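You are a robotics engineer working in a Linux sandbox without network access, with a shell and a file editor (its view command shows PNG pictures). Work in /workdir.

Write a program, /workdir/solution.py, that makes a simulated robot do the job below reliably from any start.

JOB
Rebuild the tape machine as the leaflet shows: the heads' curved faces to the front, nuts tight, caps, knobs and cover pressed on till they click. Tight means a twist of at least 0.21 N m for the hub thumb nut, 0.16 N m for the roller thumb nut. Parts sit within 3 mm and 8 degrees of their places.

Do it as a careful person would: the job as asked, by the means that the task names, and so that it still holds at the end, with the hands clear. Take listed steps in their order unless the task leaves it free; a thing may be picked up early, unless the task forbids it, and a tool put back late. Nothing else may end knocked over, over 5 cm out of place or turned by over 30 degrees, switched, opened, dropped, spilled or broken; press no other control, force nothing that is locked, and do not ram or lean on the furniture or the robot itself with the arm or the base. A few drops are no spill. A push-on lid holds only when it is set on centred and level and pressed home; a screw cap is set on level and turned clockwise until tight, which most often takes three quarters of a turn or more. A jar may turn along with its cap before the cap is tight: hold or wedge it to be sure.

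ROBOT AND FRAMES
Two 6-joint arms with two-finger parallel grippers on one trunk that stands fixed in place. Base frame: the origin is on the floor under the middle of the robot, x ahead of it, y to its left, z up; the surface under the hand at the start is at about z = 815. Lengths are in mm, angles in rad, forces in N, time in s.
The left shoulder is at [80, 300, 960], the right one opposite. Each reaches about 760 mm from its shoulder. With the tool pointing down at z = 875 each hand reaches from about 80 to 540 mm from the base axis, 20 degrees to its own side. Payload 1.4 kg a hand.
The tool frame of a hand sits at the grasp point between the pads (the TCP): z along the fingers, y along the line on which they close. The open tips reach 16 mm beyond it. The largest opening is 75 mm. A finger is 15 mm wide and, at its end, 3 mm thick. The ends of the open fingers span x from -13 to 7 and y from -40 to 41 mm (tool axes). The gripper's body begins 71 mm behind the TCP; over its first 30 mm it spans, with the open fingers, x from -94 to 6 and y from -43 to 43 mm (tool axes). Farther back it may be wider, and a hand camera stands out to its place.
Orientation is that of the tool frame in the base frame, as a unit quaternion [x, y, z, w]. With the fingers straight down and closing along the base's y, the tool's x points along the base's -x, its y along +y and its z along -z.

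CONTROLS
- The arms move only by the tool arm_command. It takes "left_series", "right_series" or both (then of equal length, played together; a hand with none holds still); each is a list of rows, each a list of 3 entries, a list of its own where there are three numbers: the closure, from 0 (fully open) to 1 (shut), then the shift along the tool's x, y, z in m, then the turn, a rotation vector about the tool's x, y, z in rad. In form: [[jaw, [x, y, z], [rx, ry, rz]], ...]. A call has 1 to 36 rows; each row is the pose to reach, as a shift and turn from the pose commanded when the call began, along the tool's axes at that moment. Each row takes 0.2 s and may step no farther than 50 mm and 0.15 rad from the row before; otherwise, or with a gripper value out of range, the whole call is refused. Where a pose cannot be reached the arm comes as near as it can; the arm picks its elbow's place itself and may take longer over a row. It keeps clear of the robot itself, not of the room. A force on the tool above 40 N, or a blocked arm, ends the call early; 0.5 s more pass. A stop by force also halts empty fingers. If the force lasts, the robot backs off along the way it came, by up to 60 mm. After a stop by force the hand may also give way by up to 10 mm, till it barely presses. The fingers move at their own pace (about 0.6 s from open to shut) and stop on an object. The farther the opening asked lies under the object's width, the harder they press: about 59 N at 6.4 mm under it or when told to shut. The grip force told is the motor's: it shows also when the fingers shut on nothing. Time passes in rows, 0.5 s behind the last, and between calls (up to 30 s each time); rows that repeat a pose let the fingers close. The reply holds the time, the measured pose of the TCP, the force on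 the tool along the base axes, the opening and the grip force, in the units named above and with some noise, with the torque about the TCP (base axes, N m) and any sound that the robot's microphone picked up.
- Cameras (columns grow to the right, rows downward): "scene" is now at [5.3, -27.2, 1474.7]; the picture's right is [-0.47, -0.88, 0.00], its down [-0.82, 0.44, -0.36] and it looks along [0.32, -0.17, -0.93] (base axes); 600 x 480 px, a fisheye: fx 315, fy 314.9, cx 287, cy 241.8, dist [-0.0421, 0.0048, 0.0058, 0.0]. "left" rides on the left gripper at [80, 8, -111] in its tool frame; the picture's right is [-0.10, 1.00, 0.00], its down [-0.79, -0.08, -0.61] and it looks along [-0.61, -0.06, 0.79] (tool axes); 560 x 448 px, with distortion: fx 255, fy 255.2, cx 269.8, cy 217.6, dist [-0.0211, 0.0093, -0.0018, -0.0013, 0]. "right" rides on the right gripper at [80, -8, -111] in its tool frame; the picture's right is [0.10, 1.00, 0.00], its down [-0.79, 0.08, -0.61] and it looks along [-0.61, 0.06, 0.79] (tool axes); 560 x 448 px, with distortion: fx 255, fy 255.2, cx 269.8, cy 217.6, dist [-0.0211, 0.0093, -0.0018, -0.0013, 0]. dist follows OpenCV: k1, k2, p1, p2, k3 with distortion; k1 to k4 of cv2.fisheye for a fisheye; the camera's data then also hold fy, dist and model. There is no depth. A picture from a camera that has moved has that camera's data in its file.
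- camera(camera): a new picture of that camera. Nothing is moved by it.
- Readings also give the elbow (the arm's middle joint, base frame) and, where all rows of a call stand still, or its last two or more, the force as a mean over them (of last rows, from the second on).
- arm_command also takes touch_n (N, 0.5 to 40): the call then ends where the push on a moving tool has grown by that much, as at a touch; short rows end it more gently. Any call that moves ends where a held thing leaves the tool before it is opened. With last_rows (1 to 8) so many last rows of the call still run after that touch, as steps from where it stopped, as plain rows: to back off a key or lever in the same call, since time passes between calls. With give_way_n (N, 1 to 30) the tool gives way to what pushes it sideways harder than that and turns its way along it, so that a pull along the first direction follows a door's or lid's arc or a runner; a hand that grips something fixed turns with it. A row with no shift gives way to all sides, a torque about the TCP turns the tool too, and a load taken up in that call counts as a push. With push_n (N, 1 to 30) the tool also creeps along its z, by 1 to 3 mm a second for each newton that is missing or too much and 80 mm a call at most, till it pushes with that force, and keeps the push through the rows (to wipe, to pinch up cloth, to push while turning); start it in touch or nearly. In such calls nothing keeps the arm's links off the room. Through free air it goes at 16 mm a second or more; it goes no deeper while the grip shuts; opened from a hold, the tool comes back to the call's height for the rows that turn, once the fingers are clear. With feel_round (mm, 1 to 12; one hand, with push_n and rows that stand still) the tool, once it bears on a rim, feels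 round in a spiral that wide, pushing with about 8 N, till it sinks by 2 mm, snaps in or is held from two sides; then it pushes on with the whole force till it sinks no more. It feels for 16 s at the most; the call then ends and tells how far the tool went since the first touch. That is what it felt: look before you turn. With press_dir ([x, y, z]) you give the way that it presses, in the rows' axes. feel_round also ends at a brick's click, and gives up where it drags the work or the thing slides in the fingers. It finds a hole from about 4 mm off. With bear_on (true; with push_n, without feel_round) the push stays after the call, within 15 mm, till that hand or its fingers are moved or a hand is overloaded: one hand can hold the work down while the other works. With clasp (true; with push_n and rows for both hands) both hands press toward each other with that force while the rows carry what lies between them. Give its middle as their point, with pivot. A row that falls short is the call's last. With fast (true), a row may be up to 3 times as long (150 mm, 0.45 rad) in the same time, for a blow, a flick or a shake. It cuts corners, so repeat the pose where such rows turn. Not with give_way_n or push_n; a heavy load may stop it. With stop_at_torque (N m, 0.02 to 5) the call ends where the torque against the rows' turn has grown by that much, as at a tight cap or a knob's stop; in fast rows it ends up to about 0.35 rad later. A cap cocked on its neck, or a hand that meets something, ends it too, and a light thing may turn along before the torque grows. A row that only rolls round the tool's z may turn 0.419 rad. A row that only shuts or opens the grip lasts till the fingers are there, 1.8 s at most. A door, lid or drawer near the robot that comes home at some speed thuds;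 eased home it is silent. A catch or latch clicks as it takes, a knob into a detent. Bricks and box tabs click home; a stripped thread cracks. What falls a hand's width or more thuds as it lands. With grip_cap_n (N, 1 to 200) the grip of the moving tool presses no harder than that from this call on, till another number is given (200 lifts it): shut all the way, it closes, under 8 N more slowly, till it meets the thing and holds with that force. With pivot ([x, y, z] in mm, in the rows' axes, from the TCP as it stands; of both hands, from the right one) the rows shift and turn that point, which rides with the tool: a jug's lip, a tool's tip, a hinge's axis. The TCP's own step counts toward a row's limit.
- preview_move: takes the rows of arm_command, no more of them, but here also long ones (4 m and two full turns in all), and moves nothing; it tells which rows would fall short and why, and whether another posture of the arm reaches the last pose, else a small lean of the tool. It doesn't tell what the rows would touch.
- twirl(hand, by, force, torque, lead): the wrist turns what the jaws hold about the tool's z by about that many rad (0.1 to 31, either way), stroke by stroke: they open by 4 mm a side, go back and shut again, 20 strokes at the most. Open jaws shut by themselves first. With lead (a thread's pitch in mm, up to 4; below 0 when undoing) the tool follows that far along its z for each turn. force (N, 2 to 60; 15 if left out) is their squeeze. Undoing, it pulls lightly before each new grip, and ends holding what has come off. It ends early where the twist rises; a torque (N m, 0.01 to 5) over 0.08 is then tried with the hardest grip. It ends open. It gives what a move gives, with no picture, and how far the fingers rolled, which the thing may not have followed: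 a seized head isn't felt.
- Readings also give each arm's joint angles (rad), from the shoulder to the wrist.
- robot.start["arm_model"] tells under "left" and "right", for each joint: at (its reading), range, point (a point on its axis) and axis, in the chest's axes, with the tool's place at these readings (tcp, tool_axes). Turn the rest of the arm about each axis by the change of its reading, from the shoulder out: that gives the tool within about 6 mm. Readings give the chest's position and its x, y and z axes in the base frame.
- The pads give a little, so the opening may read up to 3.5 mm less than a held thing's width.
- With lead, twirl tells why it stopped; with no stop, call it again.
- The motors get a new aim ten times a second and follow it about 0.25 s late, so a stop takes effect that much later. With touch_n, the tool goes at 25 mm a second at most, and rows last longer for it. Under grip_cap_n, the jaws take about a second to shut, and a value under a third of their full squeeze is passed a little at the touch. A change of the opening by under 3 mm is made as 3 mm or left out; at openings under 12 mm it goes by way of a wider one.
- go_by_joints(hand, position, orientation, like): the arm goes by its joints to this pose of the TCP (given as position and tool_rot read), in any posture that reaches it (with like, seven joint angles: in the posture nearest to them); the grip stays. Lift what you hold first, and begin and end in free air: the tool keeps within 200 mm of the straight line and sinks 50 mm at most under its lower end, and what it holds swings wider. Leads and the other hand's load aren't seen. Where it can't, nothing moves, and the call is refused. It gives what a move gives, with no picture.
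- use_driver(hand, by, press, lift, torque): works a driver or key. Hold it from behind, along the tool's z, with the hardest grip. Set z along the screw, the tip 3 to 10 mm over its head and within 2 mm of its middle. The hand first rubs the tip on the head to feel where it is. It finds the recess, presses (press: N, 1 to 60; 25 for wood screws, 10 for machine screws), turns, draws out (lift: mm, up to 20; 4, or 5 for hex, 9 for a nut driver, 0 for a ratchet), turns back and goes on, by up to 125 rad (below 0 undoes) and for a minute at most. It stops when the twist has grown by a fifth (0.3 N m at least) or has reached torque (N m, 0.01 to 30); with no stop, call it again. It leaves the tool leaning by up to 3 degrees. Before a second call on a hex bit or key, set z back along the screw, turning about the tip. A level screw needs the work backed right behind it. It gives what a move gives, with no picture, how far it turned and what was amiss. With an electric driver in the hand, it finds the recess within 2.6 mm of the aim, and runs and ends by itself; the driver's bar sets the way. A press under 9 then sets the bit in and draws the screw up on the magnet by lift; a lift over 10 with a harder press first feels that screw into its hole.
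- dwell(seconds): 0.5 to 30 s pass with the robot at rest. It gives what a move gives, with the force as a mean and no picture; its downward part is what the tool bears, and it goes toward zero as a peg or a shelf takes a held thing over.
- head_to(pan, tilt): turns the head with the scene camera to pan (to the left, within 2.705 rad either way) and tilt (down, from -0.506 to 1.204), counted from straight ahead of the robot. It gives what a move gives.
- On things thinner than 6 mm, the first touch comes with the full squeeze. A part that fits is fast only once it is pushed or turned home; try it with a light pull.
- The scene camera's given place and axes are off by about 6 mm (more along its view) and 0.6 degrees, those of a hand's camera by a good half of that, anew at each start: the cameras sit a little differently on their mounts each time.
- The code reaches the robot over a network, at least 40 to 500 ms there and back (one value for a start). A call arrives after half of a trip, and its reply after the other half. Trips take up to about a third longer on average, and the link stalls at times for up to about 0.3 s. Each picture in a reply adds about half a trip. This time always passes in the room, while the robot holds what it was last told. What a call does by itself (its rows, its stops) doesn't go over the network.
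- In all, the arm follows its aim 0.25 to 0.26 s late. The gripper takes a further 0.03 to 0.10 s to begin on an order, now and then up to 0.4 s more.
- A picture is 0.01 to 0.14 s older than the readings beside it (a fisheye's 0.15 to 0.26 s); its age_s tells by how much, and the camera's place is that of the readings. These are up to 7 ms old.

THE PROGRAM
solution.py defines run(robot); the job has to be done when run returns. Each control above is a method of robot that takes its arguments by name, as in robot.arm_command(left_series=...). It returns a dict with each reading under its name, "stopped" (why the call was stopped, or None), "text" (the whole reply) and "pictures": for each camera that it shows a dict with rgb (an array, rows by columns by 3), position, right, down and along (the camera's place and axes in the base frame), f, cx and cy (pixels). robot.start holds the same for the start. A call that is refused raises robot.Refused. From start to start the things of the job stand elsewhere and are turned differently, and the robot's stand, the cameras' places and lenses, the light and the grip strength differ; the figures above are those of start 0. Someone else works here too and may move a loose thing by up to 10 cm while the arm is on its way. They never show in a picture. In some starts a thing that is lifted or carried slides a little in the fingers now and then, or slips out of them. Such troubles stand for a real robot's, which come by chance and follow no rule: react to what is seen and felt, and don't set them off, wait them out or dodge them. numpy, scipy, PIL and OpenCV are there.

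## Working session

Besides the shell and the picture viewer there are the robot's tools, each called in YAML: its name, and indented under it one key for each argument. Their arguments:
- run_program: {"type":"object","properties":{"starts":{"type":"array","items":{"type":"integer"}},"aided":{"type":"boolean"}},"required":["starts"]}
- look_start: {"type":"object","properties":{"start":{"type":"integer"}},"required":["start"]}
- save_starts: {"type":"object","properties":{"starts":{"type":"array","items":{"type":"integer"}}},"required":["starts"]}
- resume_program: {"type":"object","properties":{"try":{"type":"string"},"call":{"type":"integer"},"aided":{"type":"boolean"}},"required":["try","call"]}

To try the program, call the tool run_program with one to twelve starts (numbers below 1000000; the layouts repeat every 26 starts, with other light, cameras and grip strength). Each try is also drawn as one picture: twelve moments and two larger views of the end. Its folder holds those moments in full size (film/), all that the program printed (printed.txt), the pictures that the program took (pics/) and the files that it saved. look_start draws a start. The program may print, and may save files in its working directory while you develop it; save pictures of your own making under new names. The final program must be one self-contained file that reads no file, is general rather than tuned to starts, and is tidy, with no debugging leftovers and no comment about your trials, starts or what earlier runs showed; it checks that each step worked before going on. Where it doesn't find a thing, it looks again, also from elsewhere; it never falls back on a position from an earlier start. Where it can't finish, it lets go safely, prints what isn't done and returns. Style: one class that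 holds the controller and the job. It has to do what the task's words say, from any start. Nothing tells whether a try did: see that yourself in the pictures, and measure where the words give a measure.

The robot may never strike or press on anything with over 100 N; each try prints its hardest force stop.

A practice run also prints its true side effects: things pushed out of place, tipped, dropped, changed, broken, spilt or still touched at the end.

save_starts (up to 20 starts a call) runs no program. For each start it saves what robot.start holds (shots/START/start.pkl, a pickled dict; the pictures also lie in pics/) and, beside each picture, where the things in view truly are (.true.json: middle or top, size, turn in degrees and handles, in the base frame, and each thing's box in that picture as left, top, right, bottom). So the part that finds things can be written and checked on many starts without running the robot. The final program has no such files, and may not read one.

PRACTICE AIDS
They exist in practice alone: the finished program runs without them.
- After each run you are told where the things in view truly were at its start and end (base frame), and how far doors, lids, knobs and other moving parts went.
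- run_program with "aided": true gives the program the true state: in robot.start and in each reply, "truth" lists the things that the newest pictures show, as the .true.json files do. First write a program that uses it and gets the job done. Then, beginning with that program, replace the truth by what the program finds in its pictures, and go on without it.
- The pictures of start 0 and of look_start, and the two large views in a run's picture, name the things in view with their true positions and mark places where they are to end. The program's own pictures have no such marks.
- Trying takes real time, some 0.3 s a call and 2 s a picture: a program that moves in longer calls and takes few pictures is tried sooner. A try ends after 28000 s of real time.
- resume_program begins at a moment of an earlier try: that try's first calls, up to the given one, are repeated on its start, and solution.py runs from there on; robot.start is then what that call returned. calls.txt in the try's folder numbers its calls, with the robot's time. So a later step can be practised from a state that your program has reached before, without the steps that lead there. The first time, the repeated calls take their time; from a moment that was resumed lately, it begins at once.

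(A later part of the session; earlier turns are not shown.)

run_program:
  starts: [360,361,362,363,364,365,366,367,368,369]

```text
start 360: the program ran to its end; ended at 1203 s after 455 calls; force stops 0; side effects: none; picture: runs/056_start360/film.png
truly, at the start (base frame, mm): reel table middle [546.0, 498.0, 747.0], turned -174.0 degrees; hub adaptor middle [643.0, 337.0, 753.0], turned -148.0 degrees; guide roller middle [272.0, 483.0, 750.0], turned 43.0 degrees; reel table middle [646.0, -220.0, 747.0], turned -82.0 degrees; hub adaptor middle [508.0, -206.0, 753.0], turned -82.0 degrees; guide roller middle [375.0, -382.0, 750.0], turned -112.0 degrees; erase head middle [370.0, 384.0, 751.0], turned 72.0 degrees; record head middle [286.0, 309.0, 751.0], turned -67.0 degrees; playback head middle [337.0, 314.0, 751.0], turned -99.0 degrees; capstan sleeve middle [246.0, 244.0, 752.0], turned 95.0 degrees; pinch roller middle [608.0, -74.0, 750.0], turned 30.0 degrees; hub thumb nut middle [565.0, 302.0, 748.0], turned -99.0 degrees; roller cap middle [430.0, 504.0, 747.0], turned -125.0 degrees; level knob middle [336.0, 450.0, 750.0], turned -123.0 degrees; hub thumb nut middle [450.0, -183.0, 748.0], turned -89.0 degrees; roller cap middle [304.0, -248.0, 747.0], turned -119.0 degrees
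truly, at the end (base frame, mm): reel table middle [480.0, 187.0, 822.0], turned 149.0 degrees; hub adaptor middle [480.0, 187.0, 842.0], turned -174.0 degrees; guide roller middle [380.0, 227.0, 825.0], turned -10.0 degrees; reel table middle [480.0, -43.0, 822.0], turned -60.0 degrees; hub adaptor middle [480.0, -43.0, 842.0], turned -60.0 degrees; guide roller middle [380.0, -83.0, 825.0], turned -72.0 degrees; capstan sleeve middle [397.0, -16.0, 827.0], turned 145.0 degrees; pinch roller middle [359.0, -22.0, 825.0], turned 37.0 degrees; hub thumb nut middle [480.0, 187.0, 863.0], turned -153.0 degrees; roller cap middle [380.0, 227.0, 843.0], turned -171.0 degrees; level knob middle [327.0, 197.0, 827.0], turned -176.0 degrees; hub thumb nut middle [480.0, -43.0, 863.0], turned -83.0 degrees; roller cap middle [380.0, -83.0, 843.0], turned -142.0 degrees; level knob middle [327.0, 142.0, 827.0], turned 61.0 degrees; head cover middle [385.0, 72.0, 832.0], turned -90.0 degrees; roller thumb nut middle [359.0, -22.0, 843.0], turned -161.0 degrees
The tape machine is rebuilt.

start 361: the program ran to its end; ended at 1613 s after 623 calls; force stops 0; side effects: none; picture: runs/056_start361/film.png
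truly, at the start (base frame, mm): reel table middle [364.0, 139.0, 747.0], turned 111.0 degrees; hub adaptor middle [372.0, 255.0, 753.0], turned -168.0 degrees; guide roller middle [796.0, 403.0, 750.0], turned -179.0 degrees; reel table middle [711.0, 91.0, 747.0], turned 130.0 degrees; hub adaptor middle [385.0, -363.0, 753.0], turned -63.0 degrees; guide roller middle [549.0, -385.0, 750.0], turned -14.0 degrees; erase head middle [359.0, 395.0, 751.0], turned -86.0 degrees; record head middle [374.0, 346.0, 751.0], turned -106.0 degrees; playback head middle [466.0, 358.0, 751.0], turned -71.0 degrees; capstan sleeve middle [441.0, 280.0, 752.0], turned -172.0 degrees; pinch roller middle [709.0, -417.0, 750.0], turned 149.0 degrees; hub thumb nut middle [545.0, 390.0, 748.0], turned -63.0 degrees; roller cap middle [609.0, 349.0, 747.0], turned -154.0 degrees; level knob middle [422.0, 469.0, 750.0], turned -15.0 degrees; hub thumb nut middle [634.0, -197.0, 748.0], turned -118.0 degrees; roller cap middle [510.0, -307.0, 747.0], turned 19.0 degrees
truly, at the end (base frame, mm): reel table middle [579.0, -43.0, 822.0], turned 119.0 degrees; hub adaptor middle [581.0, 187.0, 842.0], turned -168.0 degrees; guide roller middle [480.0, 227.0, 825.0], turned 168.0 degrees; reel table middle [580.0, 187.0, 822.0], turned 137.0 degrees; hub adaptor middle [580.0, -43.0, 842.0], turned -34.0 degrees; guide roller middle [480.0, -83.0, 825.0], turned 16.0 degrees; capstan sleeve middle [497.0, -16.0, 827.0], turned -179.0 degrees; pinch roller middle [459.0, -22.0, 825.0], turned 157.0 degrees; hub thumb nut middle [580.0, 187.0, 863.0], turned -113.0 degrees; roller cap middle [480.0, 227.0, 843.0], turned -170.0 degrees; level knob middle [427.0, 197.0, 827.0],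 turned -52.0 degrees; hub thumb nut middle [580.0, -43.0, 863.0], turned -116.0 degrees; roller cap middle [480.0, -83.0, 843.0], turned 48.0 degrees; level knob middle [427.0, 142.0, 827.0], turned -39.0 degrees; head cover middle [485.0, 72.0, 832.0], turned 90.0 degrees; roller thumb nut middle [459.0, -22.0, 843.0], turned 42.0 degrees
Trying again: what the fingers met is not as wide as the erase head.
The tape machine is rebuilt.

start 362: the program ran to its end; ended at 1293 s after 508 calls; force stops 0; side effects: none; picture: runs/056_start362/film.png
truly, at the start (base frame, mm): reel table middle [621.0, 22.0, 747.0], turned 164.0 degrees; hub adaptor middle [425.0, 277.0, 753.0], turned 155.0 degrees; guide roller middle [293.0, 245.0, 750.0], turned 167.0 degrees; reel table middle [535.0, -670.0, 747.0], turned -131.0 degrees; hub adaptor middle [280.0, -679.0, 753.0], turned -105.0 degrees; guide roller middle [585.0, -476.0, 750.0], turned 72.0 degrees; erase head middle [397.0, 74.0, 751.0], turned -91.0 degrees; record head middle [248.0, 34.0, 751.0], turned -59.0 degrees; playback head middle [340.0, -7.0, 751.0], turned -99.0 degrees; capstan sleeve middle [526.0, 183.0, 752.0], turned 96.0 degrees; pinch roller middle [559.0, -577.0, 750.0], turned 47.0 degrees; hub thumb nut middle [538.0, 4.0, 748.0], turned -106.0 degrees; roller cap middle [323.0, 139.0, 747.0], turned -51.0 degrees; level knob middle [489.0, 113.0, 750.0], turned -114.0 degrees; hub thumb nut middle [525.0, -500.0, 748.0], turned -68.0 degrees; roller cap middle [428.0, -623.0, 747.0], turned 73.0 degrees
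truly, at the end (base frame, mm): reel table middle [480.0, -113.0, 822.0], turned 149.0 degrees; hub adaptor middle [480.0, -113.0, 842.0], turned 110.0 degrees; guide roller middle [380.0, -73.0, 825.0], turned 152.0 degrees; reel table middle [480.0, -343.0, 822.0], turned -93.0 degrees; hub adaptor middle [480.0, -343.0, 842.0], turned -44.0 degrees; guide roller middle [380.0, -383.0, 825.0], turned 64.0 degrees; erase head middle [382.0, -194.0, 831.0], turned -88.0 degrees; pinch roller middle [359.0, -322.0, 825.0], turned 77.0 degrees; hub thumb nut middle [480.0, -113.0, 863.0], turned -83.0 degrees; roller cap middle [380.0, -73.0, 843.0], turned -73.0 degrees; level knob middle [327.0, -103.0, 827.0], turned -152.0 degrees; hub thumb nut middle [480.0, -343.0, 863.0], turned -49.0 degrees; roller cap middle [380.0, -383.0, 843.0], turned 81.0 degrees; level knob middle [327.0, -158.0, 827.0], turned 103.0 degrees; head cover middle [385.0, -228.0, 832.0], turned 90.0 degrees; roller thumb nut middle [359.0, -322.0, 843.0], turned -57.0 degrees
Trying again: the capstan sleeve did not go onto its post.
The tape machine is rebuilt.

start 363: the program ran to its end; ended at 1460 s after 557 calls; force stops 0; side effects: none; picture: runs/056_start363/film.png
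truly, at the start (base frame, mm): reel table middle [529.0, 603.0, 747.0], turned 18.0 degrees; hub adaptor middle [548.0, 348.0, 753.0], turned 19.0 degrees; guide roller middle [428.0, 414.0, 750.0], turned -126.0 degrees; reel table middle [544.0, -129.0, 747.0], turned -85.0 degrees; hub adaptor middle [601.0, -337.0, 753.0], turned 65.0 degrees; guide roller middle [379.0, -370.0, 750.0], turned -46.0 degrees; erase head middle [357.0, 489.0, 751.0], turned -57.0 degrees; record head middle [245.0, 438.0, 751.0], turned 150.0 degrees; playback head middle [415.0, 338.0, 751.0], turned -76.0 degrees; capstan sleeve middle [193.0, 264.0, 752.0], turned 79.0 degrees; pinch roller middle [233.0, 137.0, 750.0], turned -156.0 degrees; hub thumb nut middle [366.0, 375.0, 748.0], turned -107.0 degrees; roller cap middle [487.0, 485.0, 747.0], turned -92.0 degrees; level knob middle [425.0, 550.0, 750.0], turned -76.0 degrees; hub thumb nut middle [410.0, -179.0, 748.0], turned -105.0 degrees; roller cap middle [490.0, -264.0, 747.0], turned -49.0 degrees
truly, at the end (base frame, mm): reel table middle [430.0, 237.0, 822.0], turned -25.0 degrees; hub adaptor middle [430.0, 237.0, 842.0], turned -18.0 degrees; guide roller middle [330.0, 276.0, 825.0], turned -149.0 degrees; reel table middle [430.0, 7.0, 822.0], turned -56.0 degrees; hub adaptor middle [430.0, 7.0, 842.0], turned 110.0 degrees; guide roller middle [330.0, -33.0, 825.0], turned 4.0 degrees; capstan sleeve middle [347.0, 34.0, 827.0], turned 75.0 degrees; pinch roller middle [309.0, 28.0, 825.0], turned -135.0 degrees; hub thumb nut middle [430.0, 237.0, 863.0], turned -158.0 degrees; roller cap middle [330.0, 277.0, 843.0], turned -138.0 degrees; level knob middle [277.0, 247.0, 827.0], turned -120.0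 degrees; hub thumb nut middle [430.0, 7.0, 863.0], turned -87.0 degrees; roller cap middle [330.0, -33.0, 843.0], turned -12.0 degrees; level knob middle [277.0, 192.0, 827.0], turned -83.0 degrees; head cover middle [335.0, 122.0, 832.0], turned 90.0 degrees; roller thumb nut middle [309.0, 28.0, 843.0], turned 71.0 degrees
The tape machine is rebuilt.

start 364: the program ran to its end; ended at 1337 s after 494 calls; force stops 0; side effects: none; picture: runs/056_start364/film.png
truly, at the start (base frame, mm): reel table middle [605.0, 68.0, 747.0], turned -28.0 degrees; hub adaptor middle [612.0, -172.0, 753.0], turned 7.0 degrees; guide roller middle [621.0, 226.0, 750.0], turned 146.0 degrees; reel table middle [520.0, -666.0, 747.0], turned 110.0 degrees; guide roller middle [508.0, -557.0, 750.0], turned 87.0 degrees; erase head middle [471.0, 115.0, 751.0], turned -110.0 degrees; record head middle [407.0, 95.0, 751.0], turned -17.0 degrees; playback head middle [255.0, -28.0, 751.0], turned 125.0 degrees; capstan sleeve middle [319.0, 255.0, 752.0], turned 105.0 degrees; pinch roller middle [590.0, -508.0, 750.0], turned 29.0 degrees; hub thumb nut middle [418.0, 0.0, 748.0], turned -101.0 degrees; roller cap middle [520.0, 131.0, 747.0], turned -78.0 degrees; level knob middle [468.0, 68.0, 750.0], turned -52.0 degrees; hub thumb nut middle [460.0, -453.0, 748.0], turned -87.0 degrees; roller cap middle [409.0, -516.0, 747.0], turned -104.0 degrees; level knob middle [307.0, -665.0, 750.0], turned -102.0 degrees
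truly, at the end (base frame, mm): reel table middle [480.0, -113.0, 822.0], turned -50.0 degrees; hub adaptor middle [480.0, -113.0, 842.0], turned -8.0 degrees; guide roller middle [380.0, -73.0, 825.0], turned 108.0 degrees; reel table middle [480.0, -343.0, 822.0], turned 140.0 degrees; hub adaptor middle [480.0, -343.0, 842.0], turned 26.0 degrees; guide roller middle [380.0, -383.0, 825.0], turned 103.0 degrees; erase head middle [383.0, -194.0, 831.0], turned -91.0 degrees; pinch roller middle [359.0, -323.0, 825.0], turned 45.0 degrees; hub thumb nut middle [480.0, -113.0, 863.0], turned 81.0 degrees; roller cap middle [380.0, -73.0, 843.0], turned -108.0 degrees; level knob middle [327.0, -103.0, 827.0], turned -74.0 degrees; hub thumb nut middle [480.0, -343.0, 863.0], turned -110.0 degrees; roller cap middle [380.0, -383.0, 843.0], turned -82.0 degrees; level knob middle [327.0, -158.0, 827.0], turned -11.0 degrees; head cover middle [385.0, -228.0, 832.0], turned 90.0 degrees; roller thumb nut middle [359.0, -322.0, 843.0], turned -3.0 degrees
truly, parts that move: tape machine deck record key slides from 0 (shut) to 2 (open) mm: -0 at the start, -0 to -0 on the way, -0 at the end
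Trying again: the capstan sleeve did not go onto its post.
The tape machine is rebuilt.

start 365: the program ran to its end; ended at 1729 s after 666 calls; force stops 1, the hardest at 40 N; side effects: none; picture: runs/056_start365/film.png
truly, at the start (base frame, mm): reel table middle [314.0, 97.0, 747.0], turned 26.0 degrees; hub adaptor middle [698.0, 139.0, 753.0], turned -23.0 degrees; guide roller middle [342.0, -13.0, 750.0], turned -95.0 degrees; reel table middle [654.0, -186.0, 747.0], turned -106.0 degrees; hub adaptor middle [655.0, -320.0, 753.0], turned -74.0 degrees; guide roller middle [329.0, -713.0, 750.0], turned -53.0 degrees; erase head middle [414.0, 71.0, 751.0], turned -78.0 degrees; record head middle [300.0, -80.0, 751.0], turned -91.0 degrees; playback head middle [542.0, -44.0, 751.0], turned -84.0 degrees; capstan sleeve middle [533.0, 237.0, 752.0], turned 85.0 degrees; pinch roller middle [429.0, -526.0, 750.0], turned -41.0 degrees; hub thumb nut middle [418.0, -56.0, 748.0], turned -118.0 degrees; roller cap middle [521.0, 141.0, 747.0], turned -51.0 degrees; level knob middle [448.0, 167.0, 750.0], turned -7.0 degrees; hub thumb nut middle [616.0, -487.0, 748.0], turned -78.0 degrees; level knob middle [346.0, -655.0, 750.0], turned 81.0 degrees
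truly, at the end (base frame, mm): reel table middle [530.0, -393.0, 822.0], turned -42.0 degrees; hub adaptor middle [530.0, -163.0, 842.0], turned -68.0 degrees; guide roller middle [429.0, -123.0, 825.0], turned -118.0 degrees; reel table middle [530.0, -163.0, 822.0], turned -84.0 degrees; hub adaptor middle [530.0, -393.0, 842.0], turned -83.0 degrees; guide roller middle [430.0, -433.0, 825.0], turned -7.0 degrees; erase head middle [432.0, -244.0, 831.0], turned -89.0 degrees; pinch roller middle [409.0, -372.0, 825.0], turned 5.0 degrees; hub thumb nut middle [530.0, -163.0, 863.0], turned -96.0 degrees; roller cap middle [430.0, -123.0, 843.0], turned -82.0 degrees; level knob middle [377.0, -153.0, 827.0], turned -37.0 degrees; hub thumb nut middle [530.0, -393.0, 863.0], turned -62.0 degrees; roller cap middle [430.0, -433.0, 843.0], turned 175.0 degrees; level knob middle [377.0, -208.0, 827.0], turned 156.0 degrees; head cover middle [435.0, -278.0, 832.0], turned 90.0 degrees; roller thumb nut middle [409.0, -372.0, 843.0], turned -20.0 degrees
Trying again: the reel table did not go onto its post.
Trying again: stopped in row 10 (right hand): the force on the tool passed its limit at 40 N (the readings are from after the stop); the commanded pose is now the measured one.
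The tape machine is rebuilt.

start 366: the program ran to its end; ended at 1561 s after 527 calls; force stops 0; side effects: none; picture: runs/056_start366/film.png
truly, at the start (base frame, mm): reel table middle [512.0, -80.0, 747.0], turned 25.0 degrees; hub adaptor middle [409.0, 302.0, 753.0], turned 154.0 degrees; guide roller middle [184.0, 133.0, 750.0], turned 154.0 degrees; reel table middle [513.0, -222.0, 747.0], turned 64.0 degrees; hub adaptor middle [439.0, -400.0, 753.0], turned 98.0 degrees; guide roller middle [520.0, -556.0, 750.0], turned 4.0 degrees; erase head middle [206.0, 190.0, 751.0], turned -122.0 degrees; record head middle [261.0, 203.0, 751.0], turned -64.0 degrees; playback head middle [294.0, 93.0, 751.0], turned -122.0 degrees; capstan sleeve middle [169.0, 14.0, 752.0], turned -9.0 degrees; hub thumb nut middle [415.0, 149.0, 748.0], turned -79.0 degrees; roller cap middle [281.0, 298.0, 747.0], turned -102.0 degrees; level knob middle [193.0, 236.0, 750.0], turned 103.0 degrees; hub thumb nut middle [296.0, -446.0, 748.0], turned -86.0 degrees; roller cap middle [381.0, -536.0, 747.0], turned -86.0 degrees; level knob middle [375.0, -396.0, 750.0], turned -98.0 degrees
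truly, at the end (base frame, mm): reel table middle [380.0, -13.0, 822.0], turned 63.0 degrees; hub adaptor middle [380.0, -13.0, 842.0], turned 109.0 degrees; guide roller middle [280.0, 27.0, 825.0], turned 102.0 degrees; reel table middle [380.0, -243.0, 822.0], turned 63.0 degrees; hub adaptor middle [380.0, -243.0, 842.0], turned 128.0 degrees; guide roller middle [280.0, -283.0, 825.0], turned 41.0 degrees; capstan sleeve middle [297.0, -216.0, 827.0], turned 29.0 degrees; pinch roller middle [259.0, -222.0, 825.0], turned 69.0 degrees; hub thumb nut middle [380.0, -13.0, 863.0], turned -107.0 degrees; roller cap middle [280.0, 27.0, 843.0], turned -156.0 degrees; level knob middle [227.0, -3.0, 827.0], turned 96.0 degrees; hub thumb nut middle [380.0, -243.0, 863.0], turned -43.0 degrees; roller cap middle [280.0, -283.0, 843.0], turned -42.0 degrees; level knob middle [227.0, -58.0, 827.0], turned -21.0 degrees; head cover middle [285.0, -128.0, 832.0], turned 90.0 degrees; roller thumb nut middle [259.0, -222.0, 843.0], turned 161.0 degrees
Trying again: the head cover did not come down behind the capstan sleeve.
The tape machine is rebuilt.

start 367: the program ran to its end; ended at 1369 s after 525 calls; force stops 0; side effects: none; picture: runs/056_start367/film.png
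truly, at the start (base frame, mm): reel table middle [501.0, 514.0, 747.0], turned 3.0 degrees; hub adaptor middle [662.0, 263.0, 753.0], turned 119.0 degrees; guide roller middle [618.0, 490.0, 750.0], turned -142.0 degrees; reel table middle [703.0, -210.0, 747.0], turned -161.0 degrees; hub adaptor middle [455.0, -236.0, 753.0], turned -22.0 degrees; guide roller middle [381.0, -121.0, 750.0], turned 100.0 degrees; erase head middle [358.0, 209.0, 751.0], turned -57.0 degrees; record head middle [378.0, 150.0, 751.0], turned 162.0 degrees; playback head middle [420.0, 251.0, 751.0], turned -92.0 degrees; capstan sleeve middle [553.0, 390.0, 752.0], turned -72.0 degrees; pinch roller middle [378.0, -17.0, 750.0], turned 10.0 degrees; hub thumb nut middle [497.0, 326.0, 748.0], turned -59.0 degrees; level knob middle [457.0, 391.0, 750.0], turned -93.0 degrees; hub thumb nut middle [629.0, -269.0, 748.0], turned -65.0 degrees; roller cap middle [619.0, -451.0, 747.0], turned -90.0 degrees; level knob middle [563.0, -277.0, 750.0], turned -76.0 degrees
truly, at the end (base frame, mm): reel table middle [580.0, 137.0, 822.0], turned -42.0 degrees; hub adaptor middle [580.0, 137.0, 842.0], turned 135.0 degrees; guide roller middle [480.0, 177.0, 825.0], turned 179.0 degrees; reel table middle [580.0, -93.0, 822.0], turned -172.0 degrees; hub adaptor middle [580.0, -93.0, 842.0], turned -15.0 degrees; guide roller middle [480.0, -133.0, 825.0], turned 123.0 degrees; capstan sleeve middle [497.0, -66.0, 827.0], turned -99.0 degrees; pinch roller middle [459.0, -72.0, 825.0], turned -27.0 degrees; hub thumb nut middle [580.0, 137.0, 863.0], turned -105.0 degrees; roller cap middle [480.0, 177.0, 843.0], turned -15.0 degrees; level knob middle [427.0, 147.0, 827.0], turned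 -124.0 degrees; hub thumb nut middle [580.0, -93.0, 863.0], turned -74.0 degrees; roller cap middle [480.0, -133.0, 843.0], turned -51.0 degrees; level knob middle [427.0, 92.0, 827.0], turned -29.0 degrees; head cover middle [485.0, 22.0, 832.0], turned -90.0 degrees; roller thumb nut middle [459.0, -72.0, 843.0], turned -52.0 degrees
Trying again: what the fingers met is not as wide as the hub adaptor.
The tape machine is rebuilt.

start 368: the program ran to its end; ended at 1335 s after 501 calls; force stops 0; side effects: none; picture: runs/056_start368/film.png
truly, at the start (base frame, mm): reel table middle [722.0, 329.0, 747.0], turned -82.0 degrees; hub adaptor middle [618.0, 500.0, 753.0], turned 119.0 degrees; guide roller middle [314.0, 125.0, 750.0], turned -7.0 degrees; reel table middle [583.0, -178.0, 747.0], turned -176.0 degrees; hub adaptor middle [509.0, -289.0, 753.0], turned 66.0 degrees; guide roller middle [300.0, -32.0, 750.0], turned 100.0 degrees; erase head middle [435.0, 377.0, 751.0], turned -74.0 degrees; record head middle [309.0, 350.0, 751.0], turned -115.0 degrees; playback head middle [413.0, 324.0, 751.0], turned -112.0 degrees; capstan sleeve middle [597.0, 340.0, 752.0], turned 1.0 degrees; pinch roller middle [638.0, -286.0, 750.0], turned -150.0 degrees; hub thumb nut middle [535.0, 347.0, 748.0], turned 39.0 degrees; roller cap middle [355.0, 400.0, 747.0], turned -22.0 degrees; level knob middle [375.0, 444.0, 750.0], turned -69.0 degrees; hub thumb nut middle [385.0, -145.0, 748.0], turned -121.0 degrees; roller cap middle [390.0, -347.0, 747.0], turned 151.0 degrees
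truly, at the end (base frame, mm): reel table middle [530.0, 187.0, 822.0], turned -82.0 degrees; hub adaptor middle [530.0, 187.0, 842.0], turned 81.0 degrees; guide roller middle [430.0, 227.0, 825.0], turned 68.0 degrees; reel table middle [529.0, -43.0, 822.0], turned 146.0 degrees; hub adaptor middle [530.0, -43.0, 842.0], turned 96.0 degrees; guide roller middle [430.0, -83.0, 825.0], turned -6.0 degrees; capstan sleeve middle [447.0, -16.0, 827.0], turned -30.0 degrees; pinch roller middle [409.0, -23.0, 825.0], turned -112.0 degrees; hub thumb nut middle [530.0, 187.0, 863.0], turned 7.0 degrees; roller cap middle [430.0, 227.0, 843.0], turned -52.0 degrees; level knob middle [377.0, 197.0, 827.0], turned -105.0 degrees; hub thumb nut middle [530.0, -43.0, 863.0], turned -132.0 degrees; roller cap middle [430.0, -83.0, 843.0], turned -171.0 degrees; level knob middle [377.0, 142.0, 827.0], turned -13.0 degrees; head cover middle [435.0, 72.0, 832.0], turned -90.0 degrees; roller thumb nut middle [409.0, -22.0, 843.0], turned -89.0 degrees
The tape machine is rebuilt.

start 369: the program ran to its end; ended at 1432 s after 539 calls; force stops 0; side effects: none; picture: runs/056_start369/film.png
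truly, at the start (base frame, mm): reel table middle [568.0, 401.0, 747.0], turned -30.0 degrees; hub adaptor middle [268.0, 631.0, 753.0], turned 153.0 degrees; guide roller middle [471.0, 645.0, 750.0], turned -2.0 degrees; reel table middle [548.0, -230.0, 747.0], turned 47.0 degrees; hub adaptor middle [270.0, 50.0, 753.0], turned 11.0 degrees; erase head middle [358.0, 484.0, 751.0], turned -103.0 degrees; record head middle [246.0, 303.0, 751.0], turned -150.0 degrees; playback head middle [308.0, 390.0, 751.0], turned -105.0 degrees; capstan sleeve middle [290.0, 560.0, 752.0], turned -124.0 degrees; pinch roller middle [446.0, -302.0, 750.0], turned 168.0 degrees; hub thumb nut middle [456.0, 393.0, 748.0], turned -100.0 degrees; roller cap middle [544.0, 481.0, 747.0], turned -94.0 degrees; level knob middle [422.0, 544.0, 750.0], turned -30.0 degrees; hub thumb nut middle [515.0, -105.0, 748.0], turned -83.0 degrees; roller cap middle [445.0, -228.0, 747.0], turned 136.0 degrees; level knob middle [370.0, -246.0, 750.0], turned -73.0 degrees
truly, at the end (base frame, mm): reel table middle [480.0, 287.0, 822.0], turned -60.0 degrees; hub adaptor middle [480.0, 287.0, 842.0], turned 94.0 degrees; guide roller middle [380.0, 327.0, 825.0], turned -40.0 degrees; reel table middle [480.0, 57.0, 822.0], turned 85.0 degrees; hub adaptor middle [480.0, 57.0, 842.0], turned 40.0 degrees; guide roller middle [380.0, 17.0, 825.0], turned -82.0 degrees; erase head middle [382.0, 206.0, 831.0], turned -90.0 degrees; capstan sleeve middle [397.0, 84.0, 827.0], turned 170.0 degrees; pinch roller middle [359.0, 78.0, 825.0], turned -138.0 degrees; hub thumb nut middle [480.0, 287.0, 863.0], turned 64.0 degrees; roller cap middle [380.0, 327.0, 843.0], turned -109.0 degrees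; level knob middle [327.0, 297.0, 827.0], turned -68.0 degrees; hub thumb nut middle [480.0, 57.0, 863.0], turned -70.0 degrees; roller cap middle [380.0, 17.0, 843.0], turned 165.0 degrees; level knob middle [327.0, 242.0, 827.0], turned -28.0 degrees; head cover middle [385.0, 172.0, 832.0], turned -90.0 degrees
The tape machine is rebuilt.
```

```bash
cd /workdir/dev; export OMP_NUM_THREADS=1; cmp ../solution.py final_055.py && echo "solution == final_055"; cmp ../solution.py ../runs/056_start360/solution.py && echo "solution == the file that was run"; cat t109.py; timeout 200 python3 t109.py 056 360 361 362 363 364 365 366 367 368 369; for s in 360 361 362 363 364 365 366 367 368 369; do echo "-- $s"; cut -c1-150 ../runs/056_start$s/printed.txt; done; ls ../runs/056_start364; head -5 ../runs/056_start364/calls.txt
```

```text
solution == final_055
solution == the file that was run
"""montage of the last hand picture of some runs: t109.py RUN starts..."""
import sys,glob
from PIL import Image,ImageDraw
run=sys.argv[1]; ims=[]
for s in sys.argv[2:]:
    fs=sorted(f for f in glob.glob(f'../runs/{run}_start{s}/pics/*.png')+glob.glob(f'../runs/{run}_start{s}/pics/*.jpg') if 'scene' not in f)
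    im=Image.open(fs[-1]).convert('RGB').rotate(180).resize((420,336)); ImageDraw.Draw(im).text((4,4),s,fill=(255,255,0)); ims.append(im)
W=4; M=Image.new('RGB',(420*W,336*((len(ims)+W-1)//W)))
for i,im in enumerate(ims): M.paste(im,(420*(i%W),336*(i//W)))
M.save('m.png')
-- 360
The tape machine is rebuilt.
-- 361
Trying again: what the fingers met is not as wide as the erase head.
The tape machine is rebuilt.
-- 362
Trying again: the capstan sleeve did not go onto its post.
The tape machine is rebuilt.
-- 363
The tape machine is rebuilt.
-- 364
Trying again: the capstan sleeve did not go onto its post.
The tape machine is rebuilt.
-- 365
Trying again: the reel table did not go onto its post.
Trying again: stopped in row 10 (right hand): the force on the tool passed its limit at 40 N (the readings are from after the stop); the commanded pos
The tape machine is rebuilt.
-- 366
Trying again: the head cover did not come down behind the capstan sleeve.
The tape machine is rebuilt.
-- 367
Trying again: what the fingers met is not as wide as the hub adaptor.
The tape machine is rebuilt.
-- 368
The tape machine is rebuilt.
-- 369
The tape machine is rebuilt.
calls.txt
film
film.png
pics
printed.txt
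solution.py
1 3.2 s arm_command
2 6.2 s arm_command
3 7.6 s head_to
4 8.7 s dwell
5 8.9 s camera
```

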